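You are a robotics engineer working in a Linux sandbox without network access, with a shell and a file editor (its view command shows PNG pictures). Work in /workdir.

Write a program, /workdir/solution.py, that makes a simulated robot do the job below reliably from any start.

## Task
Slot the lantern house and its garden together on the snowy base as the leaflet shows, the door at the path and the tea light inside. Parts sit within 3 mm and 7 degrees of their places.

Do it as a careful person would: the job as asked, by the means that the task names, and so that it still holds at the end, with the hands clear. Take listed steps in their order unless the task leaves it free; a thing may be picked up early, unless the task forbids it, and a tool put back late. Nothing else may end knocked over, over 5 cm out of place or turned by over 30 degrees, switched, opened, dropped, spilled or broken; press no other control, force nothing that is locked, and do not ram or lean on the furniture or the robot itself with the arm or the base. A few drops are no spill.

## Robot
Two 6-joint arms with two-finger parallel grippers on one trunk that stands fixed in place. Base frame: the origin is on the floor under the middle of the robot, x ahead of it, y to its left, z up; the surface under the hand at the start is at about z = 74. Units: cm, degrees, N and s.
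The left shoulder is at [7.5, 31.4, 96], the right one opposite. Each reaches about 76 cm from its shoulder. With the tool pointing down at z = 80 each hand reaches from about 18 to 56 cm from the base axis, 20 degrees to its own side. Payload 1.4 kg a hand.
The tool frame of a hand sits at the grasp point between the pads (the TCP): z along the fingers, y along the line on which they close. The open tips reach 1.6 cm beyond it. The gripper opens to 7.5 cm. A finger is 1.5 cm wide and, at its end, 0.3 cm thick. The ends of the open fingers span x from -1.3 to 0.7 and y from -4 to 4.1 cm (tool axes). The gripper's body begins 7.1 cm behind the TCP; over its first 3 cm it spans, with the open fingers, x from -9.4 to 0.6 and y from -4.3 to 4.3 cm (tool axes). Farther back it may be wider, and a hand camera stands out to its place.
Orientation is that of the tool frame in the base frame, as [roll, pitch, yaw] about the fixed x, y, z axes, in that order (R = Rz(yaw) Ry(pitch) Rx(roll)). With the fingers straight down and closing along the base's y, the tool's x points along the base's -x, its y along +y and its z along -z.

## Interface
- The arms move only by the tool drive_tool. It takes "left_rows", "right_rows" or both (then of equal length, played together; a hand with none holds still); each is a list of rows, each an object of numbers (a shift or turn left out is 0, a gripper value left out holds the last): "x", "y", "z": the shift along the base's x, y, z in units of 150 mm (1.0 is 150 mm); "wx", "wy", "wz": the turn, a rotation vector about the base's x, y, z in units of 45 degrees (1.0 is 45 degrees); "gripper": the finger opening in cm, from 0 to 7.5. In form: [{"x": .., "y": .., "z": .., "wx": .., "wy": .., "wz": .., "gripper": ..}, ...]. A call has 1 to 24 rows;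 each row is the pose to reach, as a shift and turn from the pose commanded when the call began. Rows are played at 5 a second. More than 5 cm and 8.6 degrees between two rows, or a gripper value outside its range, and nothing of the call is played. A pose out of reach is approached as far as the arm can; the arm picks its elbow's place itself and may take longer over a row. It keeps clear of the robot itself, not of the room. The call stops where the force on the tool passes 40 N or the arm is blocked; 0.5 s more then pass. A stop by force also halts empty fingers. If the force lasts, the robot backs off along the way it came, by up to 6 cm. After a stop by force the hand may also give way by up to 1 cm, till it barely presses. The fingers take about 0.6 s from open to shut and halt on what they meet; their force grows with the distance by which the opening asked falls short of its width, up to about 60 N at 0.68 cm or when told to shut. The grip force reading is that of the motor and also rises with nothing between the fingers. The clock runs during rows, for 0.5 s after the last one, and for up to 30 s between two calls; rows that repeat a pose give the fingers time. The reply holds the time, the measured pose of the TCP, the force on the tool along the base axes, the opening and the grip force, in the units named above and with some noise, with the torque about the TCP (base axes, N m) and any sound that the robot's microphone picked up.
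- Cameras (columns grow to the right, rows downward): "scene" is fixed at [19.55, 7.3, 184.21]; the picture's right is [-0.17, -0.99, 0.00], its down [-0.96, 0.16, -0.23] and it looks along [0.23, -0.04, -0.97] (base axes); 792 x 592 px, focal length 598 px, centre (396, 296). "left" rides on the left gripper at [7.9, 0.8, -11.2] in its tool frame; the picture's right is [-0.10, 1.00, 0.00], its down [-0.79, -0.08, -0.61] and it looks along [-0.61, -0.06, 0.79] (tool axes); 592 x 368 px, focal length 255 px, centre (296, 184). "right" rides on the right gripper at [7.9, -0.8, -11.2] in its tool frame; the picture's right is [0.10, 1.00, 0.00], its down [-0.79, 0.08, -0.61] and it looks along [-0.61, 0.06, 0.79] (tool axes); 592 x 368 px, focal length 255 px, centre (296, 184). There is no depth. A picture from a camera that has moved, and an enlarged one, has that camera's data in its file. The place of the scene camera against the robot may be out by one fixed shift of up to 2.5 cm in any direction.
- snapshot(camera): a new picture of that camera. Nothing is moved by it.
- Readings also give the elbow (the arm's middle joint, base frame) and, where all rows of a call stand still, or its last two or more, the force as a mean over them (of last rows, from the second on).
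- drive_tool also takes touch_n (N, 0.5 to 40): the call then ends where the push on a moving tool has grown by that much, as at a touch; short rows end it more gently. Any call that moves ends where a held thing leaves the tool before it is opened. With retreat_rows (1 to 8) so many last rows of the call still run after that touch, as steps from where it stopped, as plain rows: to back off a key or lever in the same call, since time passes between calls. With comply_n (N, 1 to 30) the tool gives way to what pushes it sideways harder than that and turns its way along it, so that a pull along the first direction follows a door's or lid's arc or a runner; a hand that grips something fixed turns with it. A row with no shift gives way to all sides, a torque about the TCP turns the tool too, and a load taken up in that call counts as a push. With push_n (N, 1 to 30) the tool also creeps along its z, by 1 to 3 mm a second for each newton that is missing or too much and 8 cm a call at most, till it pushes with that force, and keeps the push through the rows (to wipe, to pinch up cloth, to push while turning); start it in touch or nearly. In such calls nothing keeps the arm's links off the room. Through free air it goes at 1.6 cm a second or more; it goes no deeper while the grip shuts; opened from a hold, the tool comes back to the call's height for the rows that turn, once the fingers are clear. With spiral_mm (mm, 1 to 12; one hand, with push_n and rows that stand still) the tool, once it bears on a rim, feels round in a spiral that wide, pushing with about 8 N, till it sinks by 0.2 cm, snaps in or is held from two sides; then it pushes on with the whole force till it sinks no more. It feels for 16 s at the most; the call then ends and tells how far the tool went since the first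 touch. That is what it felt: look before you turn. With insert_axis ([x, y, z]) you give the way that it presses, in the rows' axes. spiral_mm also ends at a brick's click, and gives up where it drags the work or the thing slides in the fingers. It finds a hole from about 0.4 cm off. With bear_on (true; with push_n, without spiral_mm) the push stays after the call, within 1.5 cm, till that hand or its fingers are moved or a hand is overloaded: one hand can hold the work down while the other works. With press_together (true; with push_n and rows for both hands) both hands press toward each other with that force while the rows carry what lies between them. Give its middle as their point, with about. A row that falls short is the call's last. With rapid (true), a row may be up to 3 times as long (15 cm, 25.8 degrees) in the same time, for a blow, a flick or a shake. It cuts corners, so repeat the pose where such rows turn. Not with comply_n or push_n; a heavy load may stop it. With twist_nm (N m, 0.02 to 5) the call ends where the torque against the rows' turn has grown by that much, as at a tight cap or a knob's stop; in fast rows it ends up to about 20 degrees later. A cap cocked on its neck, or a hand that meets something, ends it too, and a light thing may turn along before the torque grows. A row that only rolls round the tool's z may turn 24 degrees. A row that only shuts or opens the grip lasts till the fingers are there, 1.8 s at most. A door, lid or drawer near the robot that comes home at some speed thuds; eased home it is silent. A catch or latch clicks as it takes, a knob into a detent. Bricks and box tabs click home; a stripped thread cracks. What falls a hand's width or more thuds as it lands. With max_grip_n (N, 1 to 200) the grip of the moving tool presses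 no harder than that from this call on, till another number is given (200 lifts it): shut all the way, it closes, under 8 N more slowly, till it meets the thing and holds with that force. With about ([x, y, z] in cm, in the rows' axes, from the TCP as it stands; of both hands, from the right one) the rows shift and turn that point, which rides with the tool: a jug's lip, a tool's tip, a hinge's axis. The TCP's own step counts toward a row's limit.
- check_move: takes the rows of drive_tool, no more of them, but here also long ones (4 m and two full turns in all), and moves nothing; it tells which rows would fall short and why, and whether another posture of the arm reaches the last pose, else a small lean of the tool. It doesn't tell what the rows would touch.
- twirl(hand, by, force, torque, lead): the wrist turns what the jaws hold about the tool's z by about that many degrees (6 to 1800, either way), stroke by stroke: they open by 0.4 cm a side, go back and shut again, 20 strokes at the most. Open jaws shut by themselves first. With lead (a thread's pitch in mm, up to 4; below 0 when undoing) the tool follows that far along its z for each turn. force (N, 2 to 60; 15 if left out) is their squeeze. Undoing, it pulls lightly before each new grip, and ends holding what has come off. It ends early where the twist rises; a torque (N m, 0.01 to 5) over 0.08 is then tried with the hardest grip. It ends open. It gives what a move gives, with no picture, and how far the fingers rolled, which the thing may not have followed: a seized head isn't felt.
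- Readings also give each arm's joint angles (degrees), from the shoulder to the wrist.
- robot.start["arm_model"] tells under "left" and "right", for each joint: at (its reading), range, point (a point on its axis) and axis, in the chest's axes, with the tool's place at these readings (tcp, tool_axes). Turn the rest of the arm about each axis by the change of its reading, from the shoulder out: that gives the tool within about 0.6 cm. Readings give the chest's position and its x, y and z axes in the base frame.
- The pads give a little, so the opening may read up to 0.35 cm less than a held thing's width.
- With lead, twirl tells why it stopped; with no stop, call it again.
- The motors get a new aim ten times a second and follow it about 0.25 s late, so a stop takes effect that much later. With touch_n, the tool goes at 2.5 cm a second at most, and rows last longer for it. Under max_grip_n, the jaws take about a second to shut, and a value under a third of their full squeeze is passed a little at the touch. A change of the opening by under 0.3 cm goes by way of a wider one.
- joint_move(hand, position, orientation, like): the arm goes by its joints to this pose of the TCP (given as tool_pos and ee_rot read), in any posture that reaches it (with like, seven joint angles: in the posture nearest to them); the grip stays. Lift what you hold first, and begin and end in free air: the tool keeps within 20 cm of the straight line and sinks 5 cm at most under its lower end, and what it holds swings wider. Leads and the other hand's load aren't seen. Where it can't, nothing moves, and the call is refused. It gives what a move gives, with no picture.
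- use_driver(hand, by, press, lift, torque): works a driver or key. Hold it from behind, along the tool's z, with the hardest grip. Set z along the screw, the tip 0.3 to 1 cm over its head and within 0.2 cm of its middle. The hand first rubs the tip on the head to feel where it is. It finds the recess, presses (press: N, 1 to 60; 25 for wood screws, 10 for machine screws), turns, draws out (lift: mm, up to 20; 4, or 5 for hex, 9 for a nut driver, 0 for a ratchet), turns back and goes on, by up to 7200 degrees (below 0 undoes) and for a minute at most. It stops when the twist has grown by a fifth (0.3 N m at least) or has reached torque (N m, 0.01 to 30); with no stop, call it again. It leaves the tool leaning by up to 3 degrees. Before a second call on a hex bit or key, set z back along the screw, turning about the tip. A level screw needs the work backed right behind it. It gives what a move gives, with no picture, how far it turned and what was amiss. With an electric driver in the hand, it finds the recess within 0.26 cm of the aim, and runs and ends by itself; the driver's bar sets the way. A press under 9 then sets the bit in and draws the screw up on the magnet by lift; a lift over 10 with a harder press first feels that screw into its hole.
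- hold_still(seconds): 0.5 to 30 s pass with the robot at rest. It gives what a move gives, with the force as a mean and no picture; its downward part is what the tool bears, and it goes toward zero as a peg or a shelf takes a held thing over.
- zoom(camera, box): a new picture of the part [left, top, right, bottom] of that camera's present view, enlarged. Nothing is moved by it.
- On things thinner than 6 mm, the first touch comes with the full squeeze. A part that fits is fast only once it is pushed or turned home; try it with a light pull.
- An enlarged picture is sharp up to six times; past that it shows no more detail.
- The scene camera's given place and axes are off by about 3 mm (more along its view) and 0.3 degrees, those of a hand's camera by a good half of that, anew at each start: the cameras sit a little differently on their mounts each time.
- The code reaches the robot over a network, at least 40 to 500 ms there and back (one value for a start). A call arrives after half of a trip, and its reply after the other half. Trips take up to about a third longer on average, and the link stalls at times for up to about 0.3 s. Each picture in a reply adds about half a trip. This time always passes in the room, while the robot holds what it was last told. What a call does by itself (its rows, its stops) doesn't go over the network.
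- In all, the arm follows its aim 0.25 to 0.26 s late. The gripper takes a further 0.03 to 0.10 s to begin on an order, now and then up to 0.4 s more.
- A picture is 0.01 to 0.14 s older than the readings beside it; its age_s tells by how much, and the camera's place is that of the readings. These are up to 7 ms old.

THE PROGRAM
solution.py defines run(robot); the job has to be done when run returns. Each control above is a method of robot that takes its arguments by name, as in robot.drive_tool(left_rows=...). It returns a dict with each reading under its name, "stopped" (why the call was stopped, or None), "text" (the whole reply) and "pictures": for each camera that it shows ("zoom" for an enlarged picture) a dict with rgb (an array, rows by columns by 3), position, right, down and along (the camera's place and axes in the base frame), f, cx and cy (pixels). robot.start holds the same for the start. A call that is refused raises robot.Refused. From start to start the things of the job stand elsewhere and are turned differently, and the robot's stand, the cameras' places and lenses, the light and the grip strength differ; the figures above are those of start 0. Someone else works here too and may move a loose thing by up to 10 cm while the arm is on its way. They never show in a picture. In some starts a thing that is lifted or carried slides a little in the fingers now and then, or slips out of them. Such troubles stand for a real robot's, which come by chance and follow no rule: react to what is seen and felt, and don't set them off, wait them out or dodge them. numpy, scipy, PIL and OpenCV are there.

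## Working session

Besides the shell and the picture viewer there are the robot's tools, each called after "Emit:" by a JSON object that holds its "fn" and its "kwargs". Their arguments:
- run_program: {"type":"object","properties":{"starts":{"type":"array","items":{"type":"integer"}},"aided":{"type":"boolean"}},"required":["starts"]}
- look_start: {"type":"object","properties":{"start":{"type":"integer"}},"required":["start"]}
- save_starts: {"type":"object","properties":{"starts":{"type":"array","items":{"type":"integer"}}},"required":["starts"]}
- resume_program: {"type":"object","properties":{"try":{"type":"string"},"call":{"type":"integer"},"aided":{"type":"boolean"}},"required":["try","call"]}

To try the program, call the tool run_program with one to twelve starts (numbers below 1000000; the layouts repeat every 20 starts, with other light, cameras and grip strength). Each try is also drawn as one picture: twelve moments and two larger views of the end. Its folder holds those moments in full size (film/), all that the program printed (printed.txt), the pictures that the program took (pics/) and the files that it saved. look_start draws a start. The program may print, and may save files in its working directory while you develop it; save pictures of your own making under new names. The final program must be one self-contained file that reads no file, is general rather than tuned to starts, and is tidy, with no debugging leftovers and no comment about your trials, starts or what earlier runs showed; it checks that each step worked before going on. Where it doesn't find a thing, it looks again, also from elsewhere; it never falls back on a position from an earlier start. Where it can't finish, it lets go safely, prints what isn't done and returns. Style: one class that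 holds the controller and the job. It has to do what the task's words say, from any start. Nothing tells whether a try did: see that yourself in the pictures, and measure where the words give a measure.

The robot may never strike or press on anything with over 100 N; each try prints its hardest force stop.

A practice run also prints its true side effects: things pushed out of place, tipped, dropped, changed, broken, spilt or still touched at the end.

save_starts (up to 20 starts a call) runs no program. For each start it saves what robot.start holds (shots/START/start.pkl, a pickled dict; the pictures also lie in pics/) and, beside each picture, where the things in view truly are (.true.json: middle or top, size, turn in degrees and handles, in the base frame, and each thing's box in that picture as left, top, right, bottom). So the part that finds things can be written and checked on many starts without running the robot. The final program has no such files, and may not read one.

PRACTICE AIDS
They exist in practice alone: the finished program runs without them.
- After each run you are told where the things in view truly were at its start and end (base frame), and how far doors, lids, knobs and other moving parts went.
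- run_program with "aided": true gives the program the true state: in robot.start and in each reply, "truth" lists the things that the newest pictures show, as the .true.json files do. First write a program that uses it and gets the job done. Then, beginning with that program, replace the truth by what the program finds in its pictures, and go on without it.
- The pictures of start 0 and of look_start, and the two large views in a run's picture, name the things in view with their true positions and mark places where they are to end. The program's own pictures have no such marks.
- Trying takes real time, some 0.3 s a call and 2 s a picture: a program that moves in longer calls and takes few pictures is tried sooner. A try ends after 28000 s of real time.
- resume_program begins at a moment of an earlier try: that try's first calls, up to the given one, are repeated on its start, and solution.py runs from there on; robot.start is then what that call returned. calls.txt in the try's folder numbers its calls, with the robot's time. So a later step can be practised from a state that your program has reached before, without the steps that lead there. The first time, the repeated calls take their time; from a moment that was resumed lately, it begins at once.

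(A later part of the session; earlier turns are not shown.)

```bash
cd /workdir; cat src/c_vision.py
```

```text
# --------------------------------------------------------------------------------------- vision

OPPONENT = np.array([[0.2, 0.2, 0.2], [1, -1, 0], [-0.35, -0.35, 0.7]], np.float32).T
RANDOM = np.random.default_rng(0)


def thing(name, model=None, pose=None, parent=None):
    """A frame in the world, with or without a shape. Its pose counts from its parent."""
    pose = np.eye(4) if pose is None else pose
    return Record(name=name, shape=model, pose=pose, parent=parent, share=0.0, amount=0.0, flat=False)


def world(item):
    return item.pose if item.parent is None else world(item.parent) @ item.pose


def rides_on(item, carrier):
    return item is carrier or (item.parent is not None and rides_on(item.parent, carrier))


def camera_pose(picture):
    pose = shift(*picture['position'])
    axes = np.array([picture['right'], picture['down'], picture['along']], float).T
    pose[:3, :3] = Rotation.from_matrix(axes).as_matrix()
    return pose


def make_view(picture, camera):
    rgb = np.asarray(picture['rgb'], np.float32)
    return Record(camera=camera, f=picture['f'], centre=np.array([picture['cx'], picture['cy']], float), rgb=rgb,
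                  size=np.array(rgb.shape[1::-1]), image=cv2.GaussianBlur(rgb @ OPPONENT, (0, 0), 0.7),
                  slopes={}, enlarged=None)


def to_pixels(view, points):
    """Points in the camera's axes as pixels."""
    return view.centre + view.f * points[..., :2] / np.maximum(points[..., 2:], 0.5)


def project(view, points):
    return to_pixels(view, apply(inv(world(view.camera)), points))


def rays(view, pixels):
    """Directions in the camera's axes, of depth 1."""
    return np.concatenate([(pixels - view.centre) / view.f, np.ones(pixels.shape[:-1] + (1,))], -1)


def on_level(view, pixels, z):
    """Where the pixels' rays meet a horizontal plane."""
    pose = world(view.camera)
    directions = rays(view, np.asarray(pixels, float)) @ pose[:3, :3].T
    return pose[:3, 3] + directions * (z - pose[2, 3]) / np.minimum(directions[..., 2:], -1e-3)


def cast(view, things, pixels):
    """Depth, thing and shaded colour that the model shows at these pixels."""
    directions, camera = rays(view, pixels), world(view.camera)
    depth, owner = np.full(len(pixels), np.inf), np.full(len(pixels), -1)
    colour = np.tile(np.array(OAK, float), (len(pixels), 1))
    for index, item in enumerate(things):
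        pose = world(item)
        local = inv(pose) @ camera
        origin, ways = local[:3, 3], directions @ local[:3, :3].T + 1e-9
        box = (np.stack([item.shape.low, item.shape.high])[:, None] - origin) / ways
        near = np.flatnonzero(np.maximum(box.min(0).max(1), 0) <= np.minimum(box.max(0).min(1), depth))
        if not len(near):
            continue
        planes, starts = item.shape.drawn
        slope = (planes[:, :3] @ ways[near].T).astype(np.float32)
        reach = -(planes[:, :3] @ origin + planes[:, 3])[:, None].astype(np.float32) / np.where(slope == 0, 1e-9, slope)
        entry = np.where(slope < 0, reach, -np.inf)
        enter = np.maximum.reduceat(entry, starts)
        leave = np.minimum.reduceat(np.where(slope < 0, np.inf, reach), starts)
        enter = np.where((enter < leave) & (enter > 0.5), enter, np.inf)
        piece, first = enter.argmin(0), enter.min(0)
        hit = first < depth[near]
        of_piece = np.repeat(np.arange(len(starts)), np.diff(np.r_[starts, len(planes)]))
        face = np.where(of_piece[:, None] == piece[hit], entry[:, hit], -np.inf).argmax(0)
        shade = 0.7 + 0.3 * (planes[face, :3] @ pose[2, :3])
        depth[near[hit]], owner[near[hit]] = first[hit], index
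        colour[near[hit]] = item.shape.colours[face] * shade[:, None]
    return depth, owner, colour


def edge_on(view, item):
    way = (inv(world(item)) @ world(view.camera))[:3, 3] - (item.shape.low + item.shape.high) / 2
    return item.flat and abs(way[1]) < 0.2 * norm(way)


def edge_samples(view, things, wanted, spacing=7.0):
    """Points on the wanted things' visible edges, with the change of colour to expect across them.
    Between faces of one colour the light decides which is the brighter, so the change may go either way."""
    camera, found = inv(world(view.camera)), []
    for index, item in enumerate(things):
        if not any(item is w for w in wanted):
            continue
        pose = camera @ world(item)
        ends = item.shape.edges
        pieces = np.ceil(norm(ends[:, 1] - ends[:, 0], axis=1) / 3).astype(int)
        edge = np.repeat(np.arange(len(ends)), pieces)
        rank = np.arange(len(edge)) - np.repeat(np.cumsum(pieces) - pieces, pieces)
        span = (ends[edge, 1] - ends[edge, 0]) / pieces[edge, None]
        start = ends[edge, 0] + span * rank[:, None]
        a, b = apply(pose, start), apply(pose, start + span)
        line = to_pixels(view, b) - to_pixels(view, a)
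        length = norm(line, axis=1)
        count = np.where((np.minimum(a[:, 2], b[:, 2]) > 3) & (length > 2.5), np.ceil(length / spacing), 0).astype(int)
        edge = np.repeat(np.arange(len(start)), count)
        along = (np.arange(len(edge)) - np.repeat(np.cumsum(count) - count, count) + 0.5) / count[edge]
        points = start[edge] + span[edge] * along[:, None]
        seen = apply(pose, points)
        pixels = to_pixels(view, seen)
        keep = ((pixels > 3) & (pixels < view.size - 3)).all(1)
        if view.enlarged is not None:
            keep &= ((pixels < view.enlarged[:2]) | (pixels > view.enlarged[2:])).any(1)
        normal = line[edge, ::-1] * (1, -1) / length[edge, None]
        weight = np.minimum(length[edge] / count[edge] / spacing, 1)
        found.append(np.c_[np.full(len(edge), index), points, pixels, normal, seen[:, 2], weight][keep])
    rows = np.vstack(found) if found else np.zeros((0, 10))
    cell = np.c_[rows[:, 0], np.floor(rows[:, 4:6] / 1.5), np.round(abs(rows[:, 6]) * 4), np.floor(rows[:, 8] * 2)]
    rows = rows[np.unique(cell, axis=0, return_index=True)[1]]
    rows = rows[cast(view, things, rows[:, 4:6])[0] > rows[:, 8] - 0.06]
    beside = rows[:, 4:6] + np.array([-1.3, -0.4, 0.4, 1.3])[:, None, None] * rows[:, 6:8]
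    depth, owner, colour = (a.reshape((4, len(rows)) + a.shape[1:]) for a in cast(view, things, beside.reshape(-1, 2)))
    contrast = (colour[2] + colour[3] - colour[0] - colour[1]) / 2 @ OPPONENT
    masked = ((owner != rows[:, 0]) & (depth < rows[:, 8] - 0.5)).any(0)
    either = (colour_angle(colour, colour[0]) < 0.01).all(0)
    outline = np.ptp(np.minimum(depth[1:3], 200), axis=0) > 0.4
    keep = ((norm(contrast, axis=1) > 9) | either & outline) & (owner == rows[:, 0]).any(0) & ~masked
    contrast[either] = np.maximum(abs(contrast[either]), (25, 0, 0))
    rows = rows[keep]
    trusted = np.array([not edge_on(view, item) for item in things])[rows[:, 0].astype(int)]
    return Record(owner=rows[:, 0].astype(int), points=rows[:, 1:4], pixels=rows[:, 4:6], normal=rows[:, 6:8],
                  depth=rows[:, 8], weight=rows[:, 9], contrast=contrast[keep], either=either[keep], trusted=trusted)


def sample_image(image, pixels):
    flat = (pixels.reshape(-1, pixels.shape[-2], 2) - 0.5).astype(np.float32)
    values = cv2.remap(image, flat[..., 0], flat[..., 1], cv2.INTER_LINEAR, borderMode=cv2.BORDER_REPLICATE)
    return values.reshape(pixels.shape[:-1] + (-1,))


def likeness(change, contrast, either):
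    """How strong a change of colour is in the expected way, and from 0 to 1 how well it agrees."""
    size = norm(contrast, axis=-1)
    along = (change * contrast).sum(-1) / size
    along = np.maximum(along, -along * either)
    return along, along / (along + 0.25 * size + 3) * (along / (norm(change, axis=-1) + 1e-3)) ** 2


def edge_peaks(view, samples, reach):
    """The likeliest edges across each sample: their offsets in pixels and their merits."""
    steps = np.arange(-reach - 2, reach + 3.0)
    line = samples.pixels[:, None] + steps[:, None] * samples.normal[:, None]
    tangent = samples.normal[:, None, ::-1] * (1, -1)
    profile = sum(sample_image(view.image, line + k * tangent) for k in (-1.5, 0, 1.5)) / 3
    change = (profile[:, 2:] - profile[:, :-2]) * 1.5
    strength, merit = likeness(change, samples.contrast[:, None], samples.either[:, None])
    before, here, after = strength[:, :-2], strength[:, 1:-1], strength[:, 2:]
    merit = merit[:, 1:-1] * ((here >= before) & (here > after))
    offset = steps[2:-2] + np.clip(0.5 * (before - after) / np.minimum(before - 2 * here + after, -1e-6), -0.5, 0.5)
    best = np.argsort(-merit, axis=1)[:, :4]
    return np.take_along_axis(offset, best, 1), np.take_along_axis(merit, best, 1)


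def placed(things, samples):
    poses = np.array([world(item) for item in things])[samples.owner]
    return np.einsum('nij,nj->ni', poses[:, :3, :3], samples.points) + poses[:, :3, 3]


def carried(view, things, samples, item):
    """For each sample: 1 if it moves with the frame, -1 if the camera does, 0 if both or neither."""
    riders = np.array([rides_on(other, item) for other in things], float)
    return riders[samples.owner] - rides_on(view.camera, item)


def freedom(item, spread, pivot=None):
    """How far a frame may be off, in the pivot's axes: standard deviations of its shift and turn, or a covariance."""
    pivot = np.eye(4) if pivot is None else inv(world(item)) @ pivot
    root = np.linalg.cholesky(spread) if np.ndim(spread) == 2 else np.diag(np.maximum(spread, 1e-3))
    return Record(item=item, pivot=tidy(pivot), root=root, expected=item.pose @ pivot)


def nudge(free, step):
    free.item.pose = tidy(free.item.pose @ free.pivot @ from_vector(step) @ inv(free.pivot))


def linearised(view, things, samples, freedoms):
    """How far each sample has moved across its edge, and the derivative by the frames' poses."""
    points, camera = placed(things, samples), world(view.camera)
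    seen = apply(inv(camera), points)
    moved = ((to_pixels(view, seen) - samples.pixels) * samples.normal).sum(1)
    pull = np.c_[samples.normal, -(samples.normal * seen[:, :2]).sum(1) / seen[:, 2]] * (view.f / seen[:, 2:])
    columns = []
    for free in freedoms:
        pose = world(free.item) @ free.pivot
        way = pull @ camera[:3, :3].T @ pose[:3, :3]
        lever = np.radians(np.cross(apply(inv(pose), points), way))
        columns.append(np.c_[way, lever] * carried(view, things, samples, free.item)[:, None])
    return moved, np.hstack(columns)


def refine(views, things, wanted, freedoms, reaches=(10, 4)):
    """Fits the free frames to the edges. Notes on each wanted thing the amount of its edges in view and the
    share that agree. Returns the covariance of the frames."""
    root = block_diag(*[free.root for free in freedoms])
    stiffness = np.linalg.inv(root @ root.T)
    for reach in reaches:
        sets = [(view, edge_samples(view, things, wanted)) for view in views]
        sets = [(view, samples, *edge_peaks(view, samples, reach)) for view, samples in sets if len(samples.owner)]
        for width in np.r_[np.geomspace(reach * 0.6, 1.0, 7), 1.0]:
            normal = stiffness
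            gradient = -stiffness @ np.concatenate([to_vector(inv(free.expected) @ free.item.pose @ free.pivot)
                                                    for free in freedoms])
            agree, total = np.zeros(len(things)), np.zeros(len(things))
            for view, samples, offsets, merits in sets:
                moved, jacobian = linearised(view, things, samples, freedoms)
                noise = np.hypot(0.7, 0.012 * view.f / samples.depth)
                loose = norm(jacobian @ root, axis=1)
                scale = np.hypot(noise, np.minimum(width, 2 * loose))[:, None]
                miss = offsets - moved[:, None]
                votes = merits ** 2 / (1 + (miss / scale) ** 2 / 2) ** 2
                best = votes.argmax(1)[:, None]
                miss, vote, merit = (np.take_along_axis(a, best, 1)[:, 0] for a in (miss, votes, merits))
                weight = vote * samples.weight * samples.trusted / noise ** 2
                normal = normal + jacobian.T @ (jacobian * weight[:, None])
                gradient += jacobian.T @ (weight * miss)
                good = (merit > 0.25) & (abs(miss) < 1 + noise)
                agree += np.bincount(samples.owner, samples.weight * good, len(things))
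                total += np.bincount(samples.owner, samples.weight, len(things))
            for free, change in zip(freedoms, np.linalg.solve(normal, gradient).reshape(-1, 6)):
                nudge(free, change)
    for item, good, amount in zip(things, agree, total):
        if any(item is other for other in wanted):
            item.share, item.amount = good / max(amount, 1e-6), amount
    return np.linalg.inv(normal)


def slopes(view, blur):
    if blur not in view.slopes:
        smooth = cv2.GaussianBlur(view.image, (0, 0), blur)
        view.slopes[blur] = [np.ascontiguousarray(g * 2.5 * blur, np.float32) for g in np.gradient(smooth, axis=(1, 0))]
    return view.slopes[blur]


def search(view, things, wanted, free, count=500):
    """Moves one frame, within its freedom, to where the edges agree best. Returns their mean likeness."""
    samples = edge_samples(view, things, wanted)
    sign = carried(view, things, samples, free.item)
    chosen = RANDOM.permutation(np.flatnonzero(sign * samples.trusted))
    chosen = chosen[np.argsort(-samples.weight[chosen] * RANDOM.uniform(0.2, 1, len(chosen)))[:240]]
    if len(chosen) < 6:
        return 0.0
    pose = world(free.item) @ free.pivot
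    points, to_camera = apply(inv(pose), placed(things, samples)[chosen]), inv(world(view.camera)) @ pose
    normal, contrast = samples.normal[chosen].astype(np.float32), samples.contrast[chosen].astype(np.float32)
    jacobian = linearised(view, things, samples, [free])[1][chosen] @ free.root
    stretch, axes = np.linalg.eigh(jacobian.T @ jacobian / len(chosen))
    stretch = np.sqrt(np.maximum(stretch, 1e-9))
    width, best = stretch.max(), np.zeros((1, 6))
    while True:
        steps = RANDOM.normal(size=(count, 6)) * np.minimum(1, width / stretch) @ axes.T
        steps[:len(best)] = 0
        tries = best[np.arange(count) % len(best)] + steps
        moves = from_vector(tries @ free.root.T)
        pixels = to_pixels(view, apply(to_camera @ (moves if sign[chosen[0]] > 0 else inv(moves)), points))
        across, down = slopes(view, 2.0 ** int(np.clip(np.log2(width / 2), 0, 3)))
        change = sample_image(across, pixels) * normal[:, :1] + sample_image(down, pixels) * normal[:, 1:]
        inside = ((pixels > 0) & (pixels < view.size)).all(-1)
        merit = np.where(inside, likeness(change, contrast, samples.either[chosen])[1], 0.12).mean(1)
        merit -= 0.002 * (tries ** 2).sum(1)
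        best = tries[np.argsort(-merit)[:12]]
        if width < 2.5:
            nudge(free, free.root @ best[0])
            return merit.max()
        width /= 1.8


def colour_angle(a, b):
    cos = (a * np.asarray(b, float)).sum(-1) / (norm(a, axis=-1) * norm(b, axis=-1) + 1e-6)
    return np.arccos(np.clip(cos, -1, 1))


def balanced_colours(view):
    """Every other pixel with its colour, balanced so that the board has its usual one."""
    rgb = cv2.resize(view.rgb, None, fx=0.5, fy=0.5, interpolation=cv2.INTER_AREA)
    pixels = np.indices(rgb.shape[:2])[::-1].reshape(2, -1).T * 2 + 1.0
    rgb = rgb.reshape(-1, 3)
    board = colour_angle(rgb, TEAL) < 0.12
    return pixels, rgb * (TEAL / np.median(rgb[board], 0) if board.sum() > 200 else 1)


def spot_map(points, weights, cell=0.5, half=110):
    """Sums the weights on a level grid; returns it with the coordinate of each row and column."""
    edges = np.arange(-half, half + cell, cell)
    grid = np.histogram2d(points[:, 0], points[:, 1], (edges, edges), weights=weights)[0]
    return grid.astype(np.float32), edges[:-1] + cell / 2


def fit_board(view, free):
    """Moves the frame that carries the camera till the board's colour lies on the board and the table's beside it."""
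    pixels, rgb = balanced_colours(view)
    size = view.size[::-1] // 2
    teal, oak = (ndimage.binary_opening(((colour_angle(rgb, colour) < limit) & (rgb.sum(1) > 120)).reshape(size),
                                        iterations=2) for colour, limit in ((TEAL, 0.12), (OAK, 0.07)))
    if teal.sum() < 1500:
        return
    hull = cv2.convexHull(np.argwhere(teal)[:, ::-1].astype(np.int32))
    inside = cv2.fillConvexPoly(np.zeros(size, np.uint8), hull, 1) > 0
    outline = inside & ~ndimage.binary_erosion(inside)
    on_edge = ndimage.binary_dilation(teal) & ndimage.binary_dilation(oak & ~inside, iterations=4)
    pixels, on_edge, start = pixels[outline.ravel()], on_edge[outline], free.item.pose

    def misses(step):
        free.item.pose = start
        nudge(free, free.root @ step)
        outside = (abs(on_level(view, pixels, 0)[:, :2]) - BOARD_HALF).max(1)
        return np.r_[np.where(on_edge, outside, np.maximum(outside, 0)), 0.3 * step]

    rough = least_squares(misses, np.zeros(6), loss='soft_l1').x
    misses(least_squares(misses, rough, loss='cauchy', f_scale=0.4).x)


def sightings(view, things, item, blind, on_table):
    """The likeliest spots of the item: patches of its colour that the known things don't account for."""
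    pixels, rgb = balanced_colours(view)
    own = colour_angle(rgb, item.colour)
    candidate = (own < 0.11) & (rgb.sum(1) > 0.4 * sum(item.colour))
    pixels, rgb, own = pixels[candidate], rgb[candidate], own[candidate]
    _, owner, expected = cast(view, things, pixels)
    hidden = np.isin(owner, [i for i, other in enumerate(things) if any(other is b for b in blind)])
    size = item.shape.high - item.shape.low
    points = on_level(view, pixels, min(size[1:]) / 2)
    points = points[(own + 0.02 < colour_angle(rgb, expected)) & ~hidden]
    grid, axis = spot_map(points, (2 * norm(points - world(view.camera)[:3, 3], axis=1) / view.f) ** 2)
    width = max(size) / 1.5
    patch = (cv2.GaussianBlur(grid, (0, 0), width) - cv2.GaussianBlur(grid, (0, 0), 2 * width)) * 2 * np.pi * width ** 2
    peaks = np.argwhere((patch == ndimage.maximum_filter(patch, 7)) & (patch > 0.02 * max(size) ** 2))
    spots = axis[peaks[np.argsort(-patch[tuple(peaks.T)])]]
    return spots[on_table(np.c_[spots, np.zeros(len(spots))])][:3]


def middle(item):
    return apply(world(item), [(item.shape.low + item.shape.high) / 2])[0]


def corners_of(item):
    return apply(world(item), item.shape.corners)


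def lying(item, spot, yaw, rest):
    """The item's pose when it rests with its middle over the spot."""
    centre = apply(rest, [(item.shape.low + item.shape.high) / 2])[0]
    return planar(*spot, ground(np.asarray(spot)), yaw) @ shift(-centre[0], -centre[1]) @ rest


def upright_freedom(item, slide, rise, rock, spin):
    return freedom(item, [slide, slide, rise, rock, rock, spin], shift(*middle(item)))


def evidence(item):
    return item.amount * (2 * item.share - 1)


def recognise(views, things, item, spot):
    """Tries the item at the spot in all its rests and turns, and leaves it in the pose that fits best."""
    slide = 0.25 + 0.1 * max(item.shape.high - item.shape.low)
    trials = []
    for rest in item.rests:
        for yaw in item.turns:
            item.pose = lying(item, spot, yaw, rest)
            merit = search(views[-1], things, [item], upright_freedom(item, slide, 0.2, item.rock, 10), 200)
            trials.append((merit, item.pose))
    fits = []
    for _, item.pose in sorted(trials, key=lambda trial: -trial[0])[:5]:
        search(views[-1], things, [item], upright_freedom(item, slide / 3, 0.2, item.rock, 4), 300)
        refine(views, things, [item], [upright_freedom(item, 0.5, 0.3, item.rock, 5)], (6, 4))
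        fits.append((evidence(item), item.pose, item.share, item.amount))
    _, item.pose, item.share, item.amount = max(fits, key=lambda fit: fit[0])


def compare_twin(view, things, item):
    """Weighs the item's pose against the turned one that looks nearly the same, and keeps the likelier."""
    fits, start = [], item.pose
    for yaw in (0, item.twin):
        item.pose = start @ turn('z', yaw)
        search(view, things, [item], upright_freedom(item, 0.3, 0.15, 2, 3), 300)
        refine([view], things, [item], [upright_freedom(item, 0.4, 0.2, 2, 3)], (6, 4))
        fits.append((evidence(item), item.pose, item.share, item.amount))
    lead = item.lead + fits[0][0] - fits[1][0]
    item.lead, (_, item.pose, item.share, item.amount) = abs(lead), fits[int(lead < 0)]


def zoom_box(view, points):
    """The part of the picture, in its own proportions, that holds the points."""
    pixels = project(view, points).clip(0, view.size)
    size = view.size * np.clip(((pixels.max(0) - pixels.min(0) + 16) / view.size).max(), 1 / 5.5, 0.6)
    corner = np.clip((pixels.max(0) + pixels.min(0) - size) / 2, 0, view.size - size)
    return [int(value) for value in (*corner, *(corner + size))]
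```

```bash
cd /workdir; cat src/d_job.py; cat src/f_handling.py
```

```text
# -------------------------------------------------------------------------------------- the job

def grasps(*families):
    """Tool poses in a part's axes. A family is (fingertip spots with a cost each, headings, tilts, width, slack)."""
    rows = [(x, y, z, heading, tilt, width, slack, cost + (tilt / 30) ** 2 * (1 if tilt > 0 else 3))
            for spots, headings, tilts, width, slack in families
            for x, y, z, cost in spots for heading in headings for tilt in tilts]
    x, y, z, heading, tilt, width, slack, cost = np.array(rows).T
    return Record(poses=hand_pose(x, y, z, heading, tilt) @ shift(z=-FINGERTIP), width=width,
                  opening=np.minimum(width + slack, 7.5), cost=cost)


TILTS = (-10, 0, 10, 20, 30, 40)
ALONG, ACROSS, ALL_ROUND = (0, 180), (90, -90), range(0, 360, 15)


def plate_grasps(z, *offsets, edges=None):
    """By the faces; or else by the edges, given as a height and a width."""
    spots = [(0, 0, z, 0)] + [(side * x, 0, z, 0.5 * x) for x in offsets for side in (1, -1)]
    across = [([(0, 0, edges[0], 3)], ACROSS, TILTS, edges[1], 1.4)] if edges else []
    return grasps((spots, ALONG, TILTS, PLY, 1.4), *across)


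def pointed_grasps():
    """The fingers must pass beside the other half, or else hold the tip alone."""
    beside = [([(side * (0.98 + 1.6 * np.tan(np.radians(tilt))), 0, 5.0, 0)], [heading], [tilt], PLY, 1.4)
              for side, heading in zip((1, -1), ALONG) for tilt in (0, 10)]
    tip = [([(0, 0, 7.0 + 0.25 * np.sin(np.radians(tilt)), 1)], ALONG, [tilt], PLY, 1.4) for tilt in TILTS[1:]]
    return grasps(*beside, *tip)


def part(name, model, holds, colour, rests, rock=3.0, turns=range(0, 360, 30), twin=None, pose=None):
    """A thing to be fitted. It can lie in each of the rests, turned any way, and rocked by about so many degrees.
    Turned by its twin angle it looks nearly the same; its lead tells how sure its turn is."""
    item = thing(name, model, pose)
    item.grasps, item.colour, item.rests, item.rock, item.turns = holds, colour, rests, rock, turns
    item.known, item.flat, item.twin, item.lead = pose is not None, name in RACKS, twin, 0.0
    return item


def make_parts():
    flat = [shift(z=PLY / 2) @ turn('x', 90)]
    kinds = {'door wall': (wall_shape(True), plate_grasps(4.6, 1.5), RED),
             'window wall': (wall_shape(False), plate_grasps(4.6, 1.5), RED),
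             'gable': (gable_shape(), plate_grasps(7.0), BEIGE),
             'tabbed half': (tabbed_tree_shape(), plate_grasps(5.7), GREEN),
             'pointed half': (pointed_tree_shape(), pointed_grasps(), GREEN),
             'snowman': (snowman_shape(), plate_grasps(4.3, edges=(5.45, 1.2)), WHITE),
             'fence': (fence_shape(), plate_grasps(2.2, 1.2, edges=(2.2, 6.68)), TAN)}
    parts = [part(name, *kind, flat, pose=planar(x, y, 0, yaw))
             for name, (x, y, yaw, _) in RACKS.items() for key, kind in kinds.items() if name.endswith(key)]
    ring = [([(0, RING_Y, 0.1 + 0.6 * np.sin(np.radians(tilt)), 0)], ALL_ROUND, [tilt], 4.3, 2.0) for tilt in TILTS[1:]]
    light = [([(0, 0, 0.7 + 0.5 * np.sin(np.radians(tilt)), 0)], ALL_ROUND, [tilt], 3.6, 2.2) for tilt in TILTS[1:]]
    crest = [(-0.3, 0, 5.4, 0), (-1.7, 0, 5.4, 0.5), (-3.2, 0, 5.4, 1.5), (3.7, 0, 5.4, 3)]
    return parts + [
        part('base', base_shape(), grasps(*ring), WHITE, [shift(z=BASE_HEIGHT)], 0.01),
        part('roof', roof_shape(), grasps((crest, ALONG, TILTS, PLY, 1.8),
                                          ([(-1.6, 0, 5.6, 3)], ACROSS, TILTS, 5.1, 1.6),
                                          ([(3.73, 0, 5.6, 4)], ACROSS, TILTS, 1.34, 1.4)), BROWN, [np.eye(4)], 4, twin=180),
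        part('chimney', chimney_shape(), chimney_grasps(), RED,
             [np.eye(4), shift(z=1.25) @ turn('x', 88.5), shift(z=1.05) @ turn('y', 88.5)], twin=90),
        part('tea light', light_shape(), grasps(*light), WHITE, [np.eye(4)], 10, [0])]


def chimney_grasps():
    """From the cap's end, and slanting from either side for one that lies."""
    upright = [([(0, 0, 2.3, 0)], ALONG, TILTS, 2.6, 1.8), ([(0, 0, 2.3, 0.5)], ACROSS, TILTS, 2.2, 1.8)]
    slanting = [([(0, 0, 2.4, 0)], headings, (-45, 45, 55, 65, 90, 110), width, 1.8)
                for headings, width in ((ALONG, 2.6), (ACROSS, 2.2))]
    return grasps(*upright, *slanting)


def step(name, seat, turns, entry, supports=(), on='base'):
    """A part's seat, the turns that leave it the same, and the height over it at which the joint begins."""
    seats = (seat[..., None, :, :] @ turn('z', np.array(turns))).reshape(-1, 4, 4)
    return Record(name=name, seats=seats, entry=entry, supports=supports, on=on)


def slot(name):
    return shift(*SLOTS[name][:2], -1)


WALLS, GABLES = ('door wall', 'window wall'), ('first gable', 'second gable')
ROOF_SEAT = shift(0, RING_Y, 9.2 - ROOF_INSIDE)
STEPS = [step('tea light', shift(y=RING_Y), ALL_ROUND, 0.5),
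         step('door wall', slot('door wall'), ALONG, 1.0),
         step('window wall', slot('window wall'), ALONG, 1.0),
         step('first gable', shift(-3.6, RING_Y), ACROSS, 5.6, WALLS),
         step('second gable', shift(3.6, RING_Y), ACROSS, 5.6, WALLS),
         step('roof', ROOF_SEAT, [0], 1.5, GABLES),
         step('chimney', shift(CHIMNEY_X, 0, ROOF_RIDGE - 1.2), ALONG, 2.0, on='roof'),
         step('first tabbed half', slot('left'), ALONG, 1.0),
         step('second tabbed half', slot('right'), ALONG, 1.0),
         step('first pointed half', raised(slot('left'), 1), ACROSS, 6.8, ['first tabbed half']),
         step('second pointed half', raised(slot('right'), 1), ACROSS, 6.8, ['second tabbed half']),
         step('snowman', slot('snowman'), [0], 1.0),
         step('fence', slot('fence'), ALONG, 1.0)]

    # ---- planning

    def reach_cost(self, arm, poses, rise):
        joints = self.joints_for(arm, np.stack([poses, raised(poses, rise)]))
        margin = np.minimum(joint_margin(joints), joints[..., 2] - STRETCHED).min(0)
        return np.where(margin > 3, 10 / np.maximum(margin, 3), NO_WAY)

    def room_cost(self, item, poses, opening):
        """What it costs to have an open hand at these poses, by how near it comes to other things."""
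        others = [other for other in self.landmarks() + [self.leaflet, self.trunk] if other is not item]
        gap = self.room(self.hand_bodies(self.arms[0], poses, opening), others)
        return np.where(gap > 0.12, 2 * np.maximum(1 - gap, 0) ** 2, NO_WAY)

    def holder(self, item):
        return next((arm for arm in self.arms if arm.load is item), None)

    def plan(self, item, goals, rise, start=None):
        """The cheapest way to bring the item to one of the goals, or None."""
        holds, holder = item.grasps, self.holder(item) if start is None else None
        if holder:
            holds = Record(poses=inv(item.pose)[None], width=np.array([holder.width]), opening=np.zeros(1))
            costs = np.array([[0.0 if arm is holder else NO_WAY] for arm in self.arms])
        else:
            picks = (world(item) if start is None else start) @ holds.poses
            costs = np.array([holds.cost + self.reach_cost(arm, picks, 3) for arm in self.arms])
            useful = np.flatnonzero(costs.min(0) < NO_WAY)
            if len(useful):
                costs[:, useful] += self.room_cost(item, picks[useful], holds.opening[useful])
        puts = goals[:, None] @ holds.poses
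        costs = costs[:, None] + np.array([self.reach_cost(arm, puts, rise) for arm in self.arms])
        order = np.argsort(costs, axis=None)[:min((costs < NO_WAY).sum(), 600)]
        for batch in range(0, len(order), 100):
            hand, goal, grasp = np.unravel_index(order[batch:batch + 100], costs.shape)
            total = costs[hand, goal, grasp] + self.room_cost(item, puts[goal, grasp], holds.width[grasp] + LET_GO)
            best = total.argmin()
            if total[best] < NO_WAY:
                return Record(cost=total[best], arm=self.arms[hand[best]], goal=goals[goal[best]],
                              grasp=holds.poses[grasp[best]], width=holds.width[grasp[best]],
                              opening=holds.opening[grasp[best]])
        return None

    def plan_step(self, step, start=None):
        return self.plan(self.parts[step.name], world(self.frames[step.on]) @ step.seats, step.entry + 1.5, start)

    def free_spots(self, item, keep_clear):
        """Level places on the board or the table with room round them, the handiest first."""
        spots = np.mgrid[-27:16:3, -39:40:3, :1].reshape(3, -1).T.astype(float)
        radius = norm(item.shape.high - item.shape.low) / 2
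        taken = np.vstack([apply(world(other), other.shape.skin) for other in self.landmarks()[1:] if other is not item]
                          + [RACK_POINTS, keep_clear])
        room = KDTree(taken[:, :2]).query(spots[:, :2])[0] - radius
        level = abs((abs(spots[:, :2]) - BOARD_HALF).max(1)) > radius
        ahead = apply(inv(self.trunk.pose), spots)
        off_base = (abs(apply(inv(self.base.pose), spots)[:, :2]) > self.base.shape.high[:2]).any(1)
        good = (room > 1.5) & level & off_base & (ahead[:, 0] > 21 + radius) & self.on_table(spots)
        order = np.argsort(norm(ahead[:, :2] - (34, 0), axis=1) / 6 - np.minimum(room, 5))
        return spots[order[good[order]], :2]

    def plan_halt(self, item, onward=None, keep_clear=np.zeros((0, 3))):
        """A step that sets the item down at a free spot, from which the onward step can be done; and its way."""
        best = (np.inf, None, None)
        for spot in self.free_spots(item, keep_clear)[:24:3]:
            for rest in item.rests:
                poses = np.array([lying(item, spot, yaw, rest) for yaw in item.turns])
                for pose in poses:
                    halt = step(item.name, pose, [0] if len(poses) > 1 else ALL_ROUND, 0.2, on='board')
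                    way = self.plan_step(halt)
                    rest_of_way = way and (self.plan_step(onward, way.goal) if onward else way)
                    if rest_of_way:
                        best = min(best, (way.cost + rest_of_way.cost, halt, way), key=lambda trial: trial[0])
            if best[0] < 6:
                break
        return best

    def base_costs(self, poses):
        """How hard the building is to reach with the base at each of these poses."""
        total = np.zeros(len(poses))
        for each in STEPS[1:]:
            item, costs = self.parts[each.name], []
            seats = (poses if each.on == 'base' else poses @ ROOF_SEAT)[:, None] @ each.seats
            for arm in self.arms:
                picks = item.grasps.cost + (self.reach_cost(arm, item.pose @ item.grasps.poses, 3) if item.flat else 0)
                some = np.argsort(picks)[:10]
                puts = self.reach_cost(arm, seats[:, :, None] @ item.grasps.poses[some], each.entry + 1.5)
                costs.append((puts + picks[some]).min((1, 2)))
            total += np.minimum(np.min(costs, 0), 30)
        return total

    def plan_slide(self):
        """A slide of the base to where both hands reach it well, or None if it lies well enough."""
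        grid = np.mgrid[-9:4:2, -6:5:2, 0:360:15].reshape(3, -1)
        goals = planar(grid[0], grid[1], BASE_HEIGHT, grid[2])
        slots = apply(goals, [(x, y, 0) for x, y, _ in SLOTS.values()])
        ahead = apply(inv(self.trunk.pose) @ goals, self.base.shape.corners)[..., 0].min(1)
        goals = goals[(abs(slots[..., 0]).max(1) < BOARD_HALF[0] - 1) & (ahead > 22)]
        distance, angle = apart(self.base.pose, goals)
        costs = self.base_costs(goals) + 2 + distance / 15 + angle / 120
        limit, best = self.base_costs(self.base.pose[None])[0], None
        fixed = np.vstack([RACK_POINTS] + [corners_of(item) for item in self.parts.values() if self.in_rack(item)])
        for cost, goal in sorted(zip(costs, goals), key=lambda trial: trial[0]):
            if cost >= limit:
                break
            path = between(self.base.pose, goal, np.linspace(0, 1, 13))

            def swept(points, path=path):
                gaps = (abs(apply(inv(path), points)[..., :2]) - self.base.shape.high[:2]).max(2).min(1)
                return gaps.min() < min(1.0, gaps[0] - 0.05) or gaps[-1] < 1.0

            if swept(fixed):
                continue
            blocking = [item for item in self.loose_things() if item is not self.base and swept(corners_of(item))]
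            holds = self.base.grasps
            reach = np.array([holds.cost + self.reach_cost(arm, path[:, None] @ holds.poses, 3).max(0) for arm in self.arms])
            cost += 3 * len(blocking)
            for index in np.argsort(reach, axis=None)[:20]:
                hand, grasp = np.unravel_index(index, reach.shape)
                if cost + reach[hand, grasp] / 2 >= limit:
                    break
                if self.room_cost(self.base, path @ holds.poses[grasp], holds.opening[grasp]).max() < NO_WAY:
                    limit = cost + reach[hand, grasp] / 2
                    best = Record(arm=self.arms[hand], path=path, blocking=blocking, grasp=holds.poses[grasp],
                                  width=holds.width[grasp], opening=holds.opening[grasp])
                    break
        return best

    # ---- handling

    def settle(self, arm, goal):
        """Makes up for the hand's miss of a pose. It arrives from above, so the joints rub as in the descent to come."""
        start = self.aim(arm)
        aim = tidy(goal @ inv(arm.tool.pose) @ start)
        way = [between(start, raised(aim, 0.7), row_shares(start, raised(aim, 0.7), 1.0, 3)), raised(aim, [0.7, 0.35, 0])]
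        self.play(arm, self.within_limits(arm, np.concatenate(way)))

    def feel_to(self, arm, goal, step=0.4):
        """Shifts the hand to the goal's place unless it touches something. Returns the distance left."""
        for _ in range(2):
            before = arm.tool.pose[:3, 3]
            stopped = self.move(arm, shift(*(goal[:3, 3] - before)) @ self.aim(arm), step, touch_n=TOUCH)
            if not stopped or norm(arm.tool.pose[:3, 3] - before) < 0.15:
                break
        return norm(goal[:3, 3] - arm.tool.pose[:3, 3])

    def rise(self, arm, height):
        self.move(arm, raised(self.aim(arm), height), 0.6)

    def grip(self, item, way):
        """Closes the fingers on the item as planned."""
        arm = way.arm

        def over(height):
            pick = world(item) @ way.grasp
            up = np.array([0, 0, 1]) - pick[2, 1] * pick[:3, 1]
            return shift(*up * height / up[2]) @ pick

        height = corners_of(item)[:, 2].max() + 0.8 - apply(over(0), [(0, 0, FINGERTIP)])[0, 2]
        self.park(self.other(arm))
        self.travel(arm, over(height + 5))
        self.set_fingers(arm, way.opening)
        self.check(arm, [item], corners_of(item))
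        self.travel(arm, over(height + 1))
        self.move(arm, over(height))
        for _ in range(4):
            self.check(arm, [item], corners_of(item) if item is not self.base else apply(over(0), 3 * AROUND))
            miss = to_vector(inv(over(height)) @ arm.tool.pose)
            if abs(miss[1]) < 0.07 and norm(miss[:3]) < 0.2 and norm(miss[3:]) < 1.2:
                break
            self.settle(arm, over(height))
        left = self.feel_to(arm, over(0))
        if left < 0.35:
            self.look(arm, [] if item.flat else [item], apply(over(0), 3 * AROUND))
            self.set_fingers(arm, 0)
            if max(way.width - 0.45, 0.1) < arm.gap < way.width + 0.2:
                slide = to_vector(inv(arm.tool.pose @ shift(z=1.2)) @ over(0) @ shift(z=1.2)) * [1, 0, 1, 0, 1, 0]
                item.pose = tidy(shift(z=1.2) @ from_vector(slide) @ shift(z=-1.2) @ inv(way.grasp))
                item.parent, arm.load, arm.width = arm.tool, item, way.width
                return
            self.set_fingers(arm, way.opening)
        self.move(arm, over(height))
        item.lead = 0.0
        raise InterruptedError(f'the fingers missed the {item.name}')

    def take(self, item, way, lift):
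        self.grip(item, way)
        if self.feel_to(way.arm, raised(way.arm.tool.pose, lift), 0.3) > 0.6:
            self.let_go(way.arm, None)
            raise InterruptedError(f'the {item.name} did not come free')

    def let_go(self, arm, parent):
        item, arm.load = arm.load, None
        item.parent, item.pose = parent, tidy(inv(world(parent)) @ world(item) if parent else world(item))
        self.set_fingers(arm, arm.width + LET_GO)
        self.rise(arm, corners_of(item)[:, 2].max() + 1.2 - apply(arm.tool.pose, [(0, 0, FINGERTIP)])[0, 2])

    def put(self, step, way):
        """Lines the held part up over its seat, lowers it home and lets it go."""
        arm, item, on = way.arm, way.arm.load, self.frames[step.on]
        seat, height = inv(world(on)) @ way.goal, step.entry + 0.45
        fixed = [self.parts[name] for name in (('base', step.on, *step.supports) if on is not self.board else ())]
        fixed = list({each.name: each for each in fixed}.values())

        def over(level, offset=(0, 0)):
            return raised(world(on) @ seat @ shift(*offset), level) @ inv(item.pose)

        def scene():
            return np.vstack([corners_of(item), apply(world(on) @ seat, item.shape.corners)])

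        self.travel(arm, over(height + 6))
        self.check(arm, fixed, scene())
        self.travel(arm, over(height + 1.5))
        watcher = self.watch(arm, item, raised(world(on) @ seat, height / 2))
        for offset in FUMBLES:
            self.move(arm, over(height + 0.5))
            for count in range(5):
                self.check(arm, fixed + ([] if item.flat else [item]), scene())
                if count == 0:
                    self.look(watcher, [item], scene())
                miss = to_vector(inv(over(height, offset) @ item.pose) @ world(item))
                log('  hover', miss)
                if norm(miss[:2]) < 0.06 and abs(miss[2]) < 0.2 and norm(miss[3:]) < 1.0:
                    break
                self.settle(arm, over(height, offset))
            if self.feel_to(arm, over(0.25, offset)) < 0.2:
                self.feel_to(arm, over(-0.3, offset), 0.12)
            log('  seated', to_vector(inv(world(on) @ seat) @ world(item)), 'F', self.reply[arm.hand + '_force'])
            if arm.tool.pose[2, 3] - over(0)[2, 3] < 0.3:
                item.pose = inv(arm.tool.pose) @ world(on) @ seat
                self.let_go(arm, None if on is self.board else on)
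                self.look(arm, fixed + [item], corners_of(item))
                self.look(watcher, [item], corners_of(item))
                log('  released', to_vector(inv(world(on) @ seat) @ world(item)), '%.2f' % item.share)
                return
            self.rise(arm, over(height)[2, 3] - arm.tool.pose[2, 3])
        raise InterruptedError(f'the {item.name} did not go in')

    def deliver(self, step, way):
        item = self.parts[step.name]
        log('STEP', step.name, step.on, way.arm.hand, '%.1f' % way.cost, to_vector(way.grasp @ shift(z=FINGERTIP) @ FINGERS_DOWN))
        if not way.arm.load:
            self.take(item, way, step.entry + 1.0 if item.parent else 2.0)
        self.put(step, way)

    # ---- the job

    def sits(self, step):
        """Whether the part was last seen in its place."""
        item = self.parts[step.name]
        if not item.known or item.parent is not self.frames[step.on]:
            return False
        centre = (item.shape.low + item.shape.high) / 2
        offset = norm(apply(step.seats, [centre])[:, 0] - apply(item.pose, [centre]), axis=1)
        angle = apart(step.seats, item.pose)[1] if len(item.turns) > 1 else tilt_of(item.pose)
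        return bool(((offset < 0.28) & (angle < 6)).any())

    def place_base(self):
        """Slides the base to where both hands can work on it. Returns whether it lies there."""
        slide = self.plan_slide()
        if slide is None:
            return True
        log('STEP slide', slide.arm.hand, to_vector(slide.path[0]), to_vector(slide.path[-1]), [i.name for i in slide.blocking])
        if slide.blocking:
            swept = apply(slide.path, self.base.shape.skin).reshape(-1, 3)
            _, halt, way = self.plan_halt(slide.blocking[0], keep_clear=swept)
            if way is None:
                raise RuntimeError(f'the {slide.blocking[0].name} is in the way of the base')
            self.deliver(halt, way)
            return False
        arm = slide.arm
        self.grip(self.base, slide)
        path = between(world(self.base), slide.path[-1], row_shares(world(self.base), slide.path[-1], 0.8, 3))
        self.play(arm, self.within_limits(arm, raised(path @ inv(self.base.pose), 0.05)))
        self.let_go(arm, None)
        self.base.pose = planar(*self.base.pose[:2, 3], BASE_HEIGHT, yaw_of(self.base.pose))
        self.rise(arm, 5)
        self.check(arm, [self.base], corners_of(self.base))
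        return False

    def fit(self, step):
        """One try at a step, or at getting its part to where it can be done from. Returns whether the part sits."""
        item = self.parts[step.name]
        if not item.known:
            raise InterruptedError(f'the {item.name} was not found')
        way, halt = self.plan_step(step), None
        if not item.flat and (way is None or way.cost > 8):
            cost, halt, detour = self.plan_halt(item, step)
            step, way = (halt, detour) if way is None or cost < way.cost else (step, way)
        if way is None:
            raise InterruptedError(f'no hand can bring the {item.name} to its place')
        self.deliver(step, way)
        return step is not halt and self.sits(step)

    def persist(self, name, action):
        """Repeats an action till it reports success, and looks round again whenever it was upset."""
        for _ in range(7):
            try:
                if action():
                    return
            except InterruptedError as trouble:
                print(f'{trouble}; looking again')
                log('NOTE', trouble)
                self.survey()
        raise RuntimeError(f'the {name} could not be put in place')

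    def build(self):
        self.get_ready()
        self.survey()
        self.persist('base', self.place_base)
        for each in STEPS:
            self.persist(each.name, lambda: self.fit(each))
```

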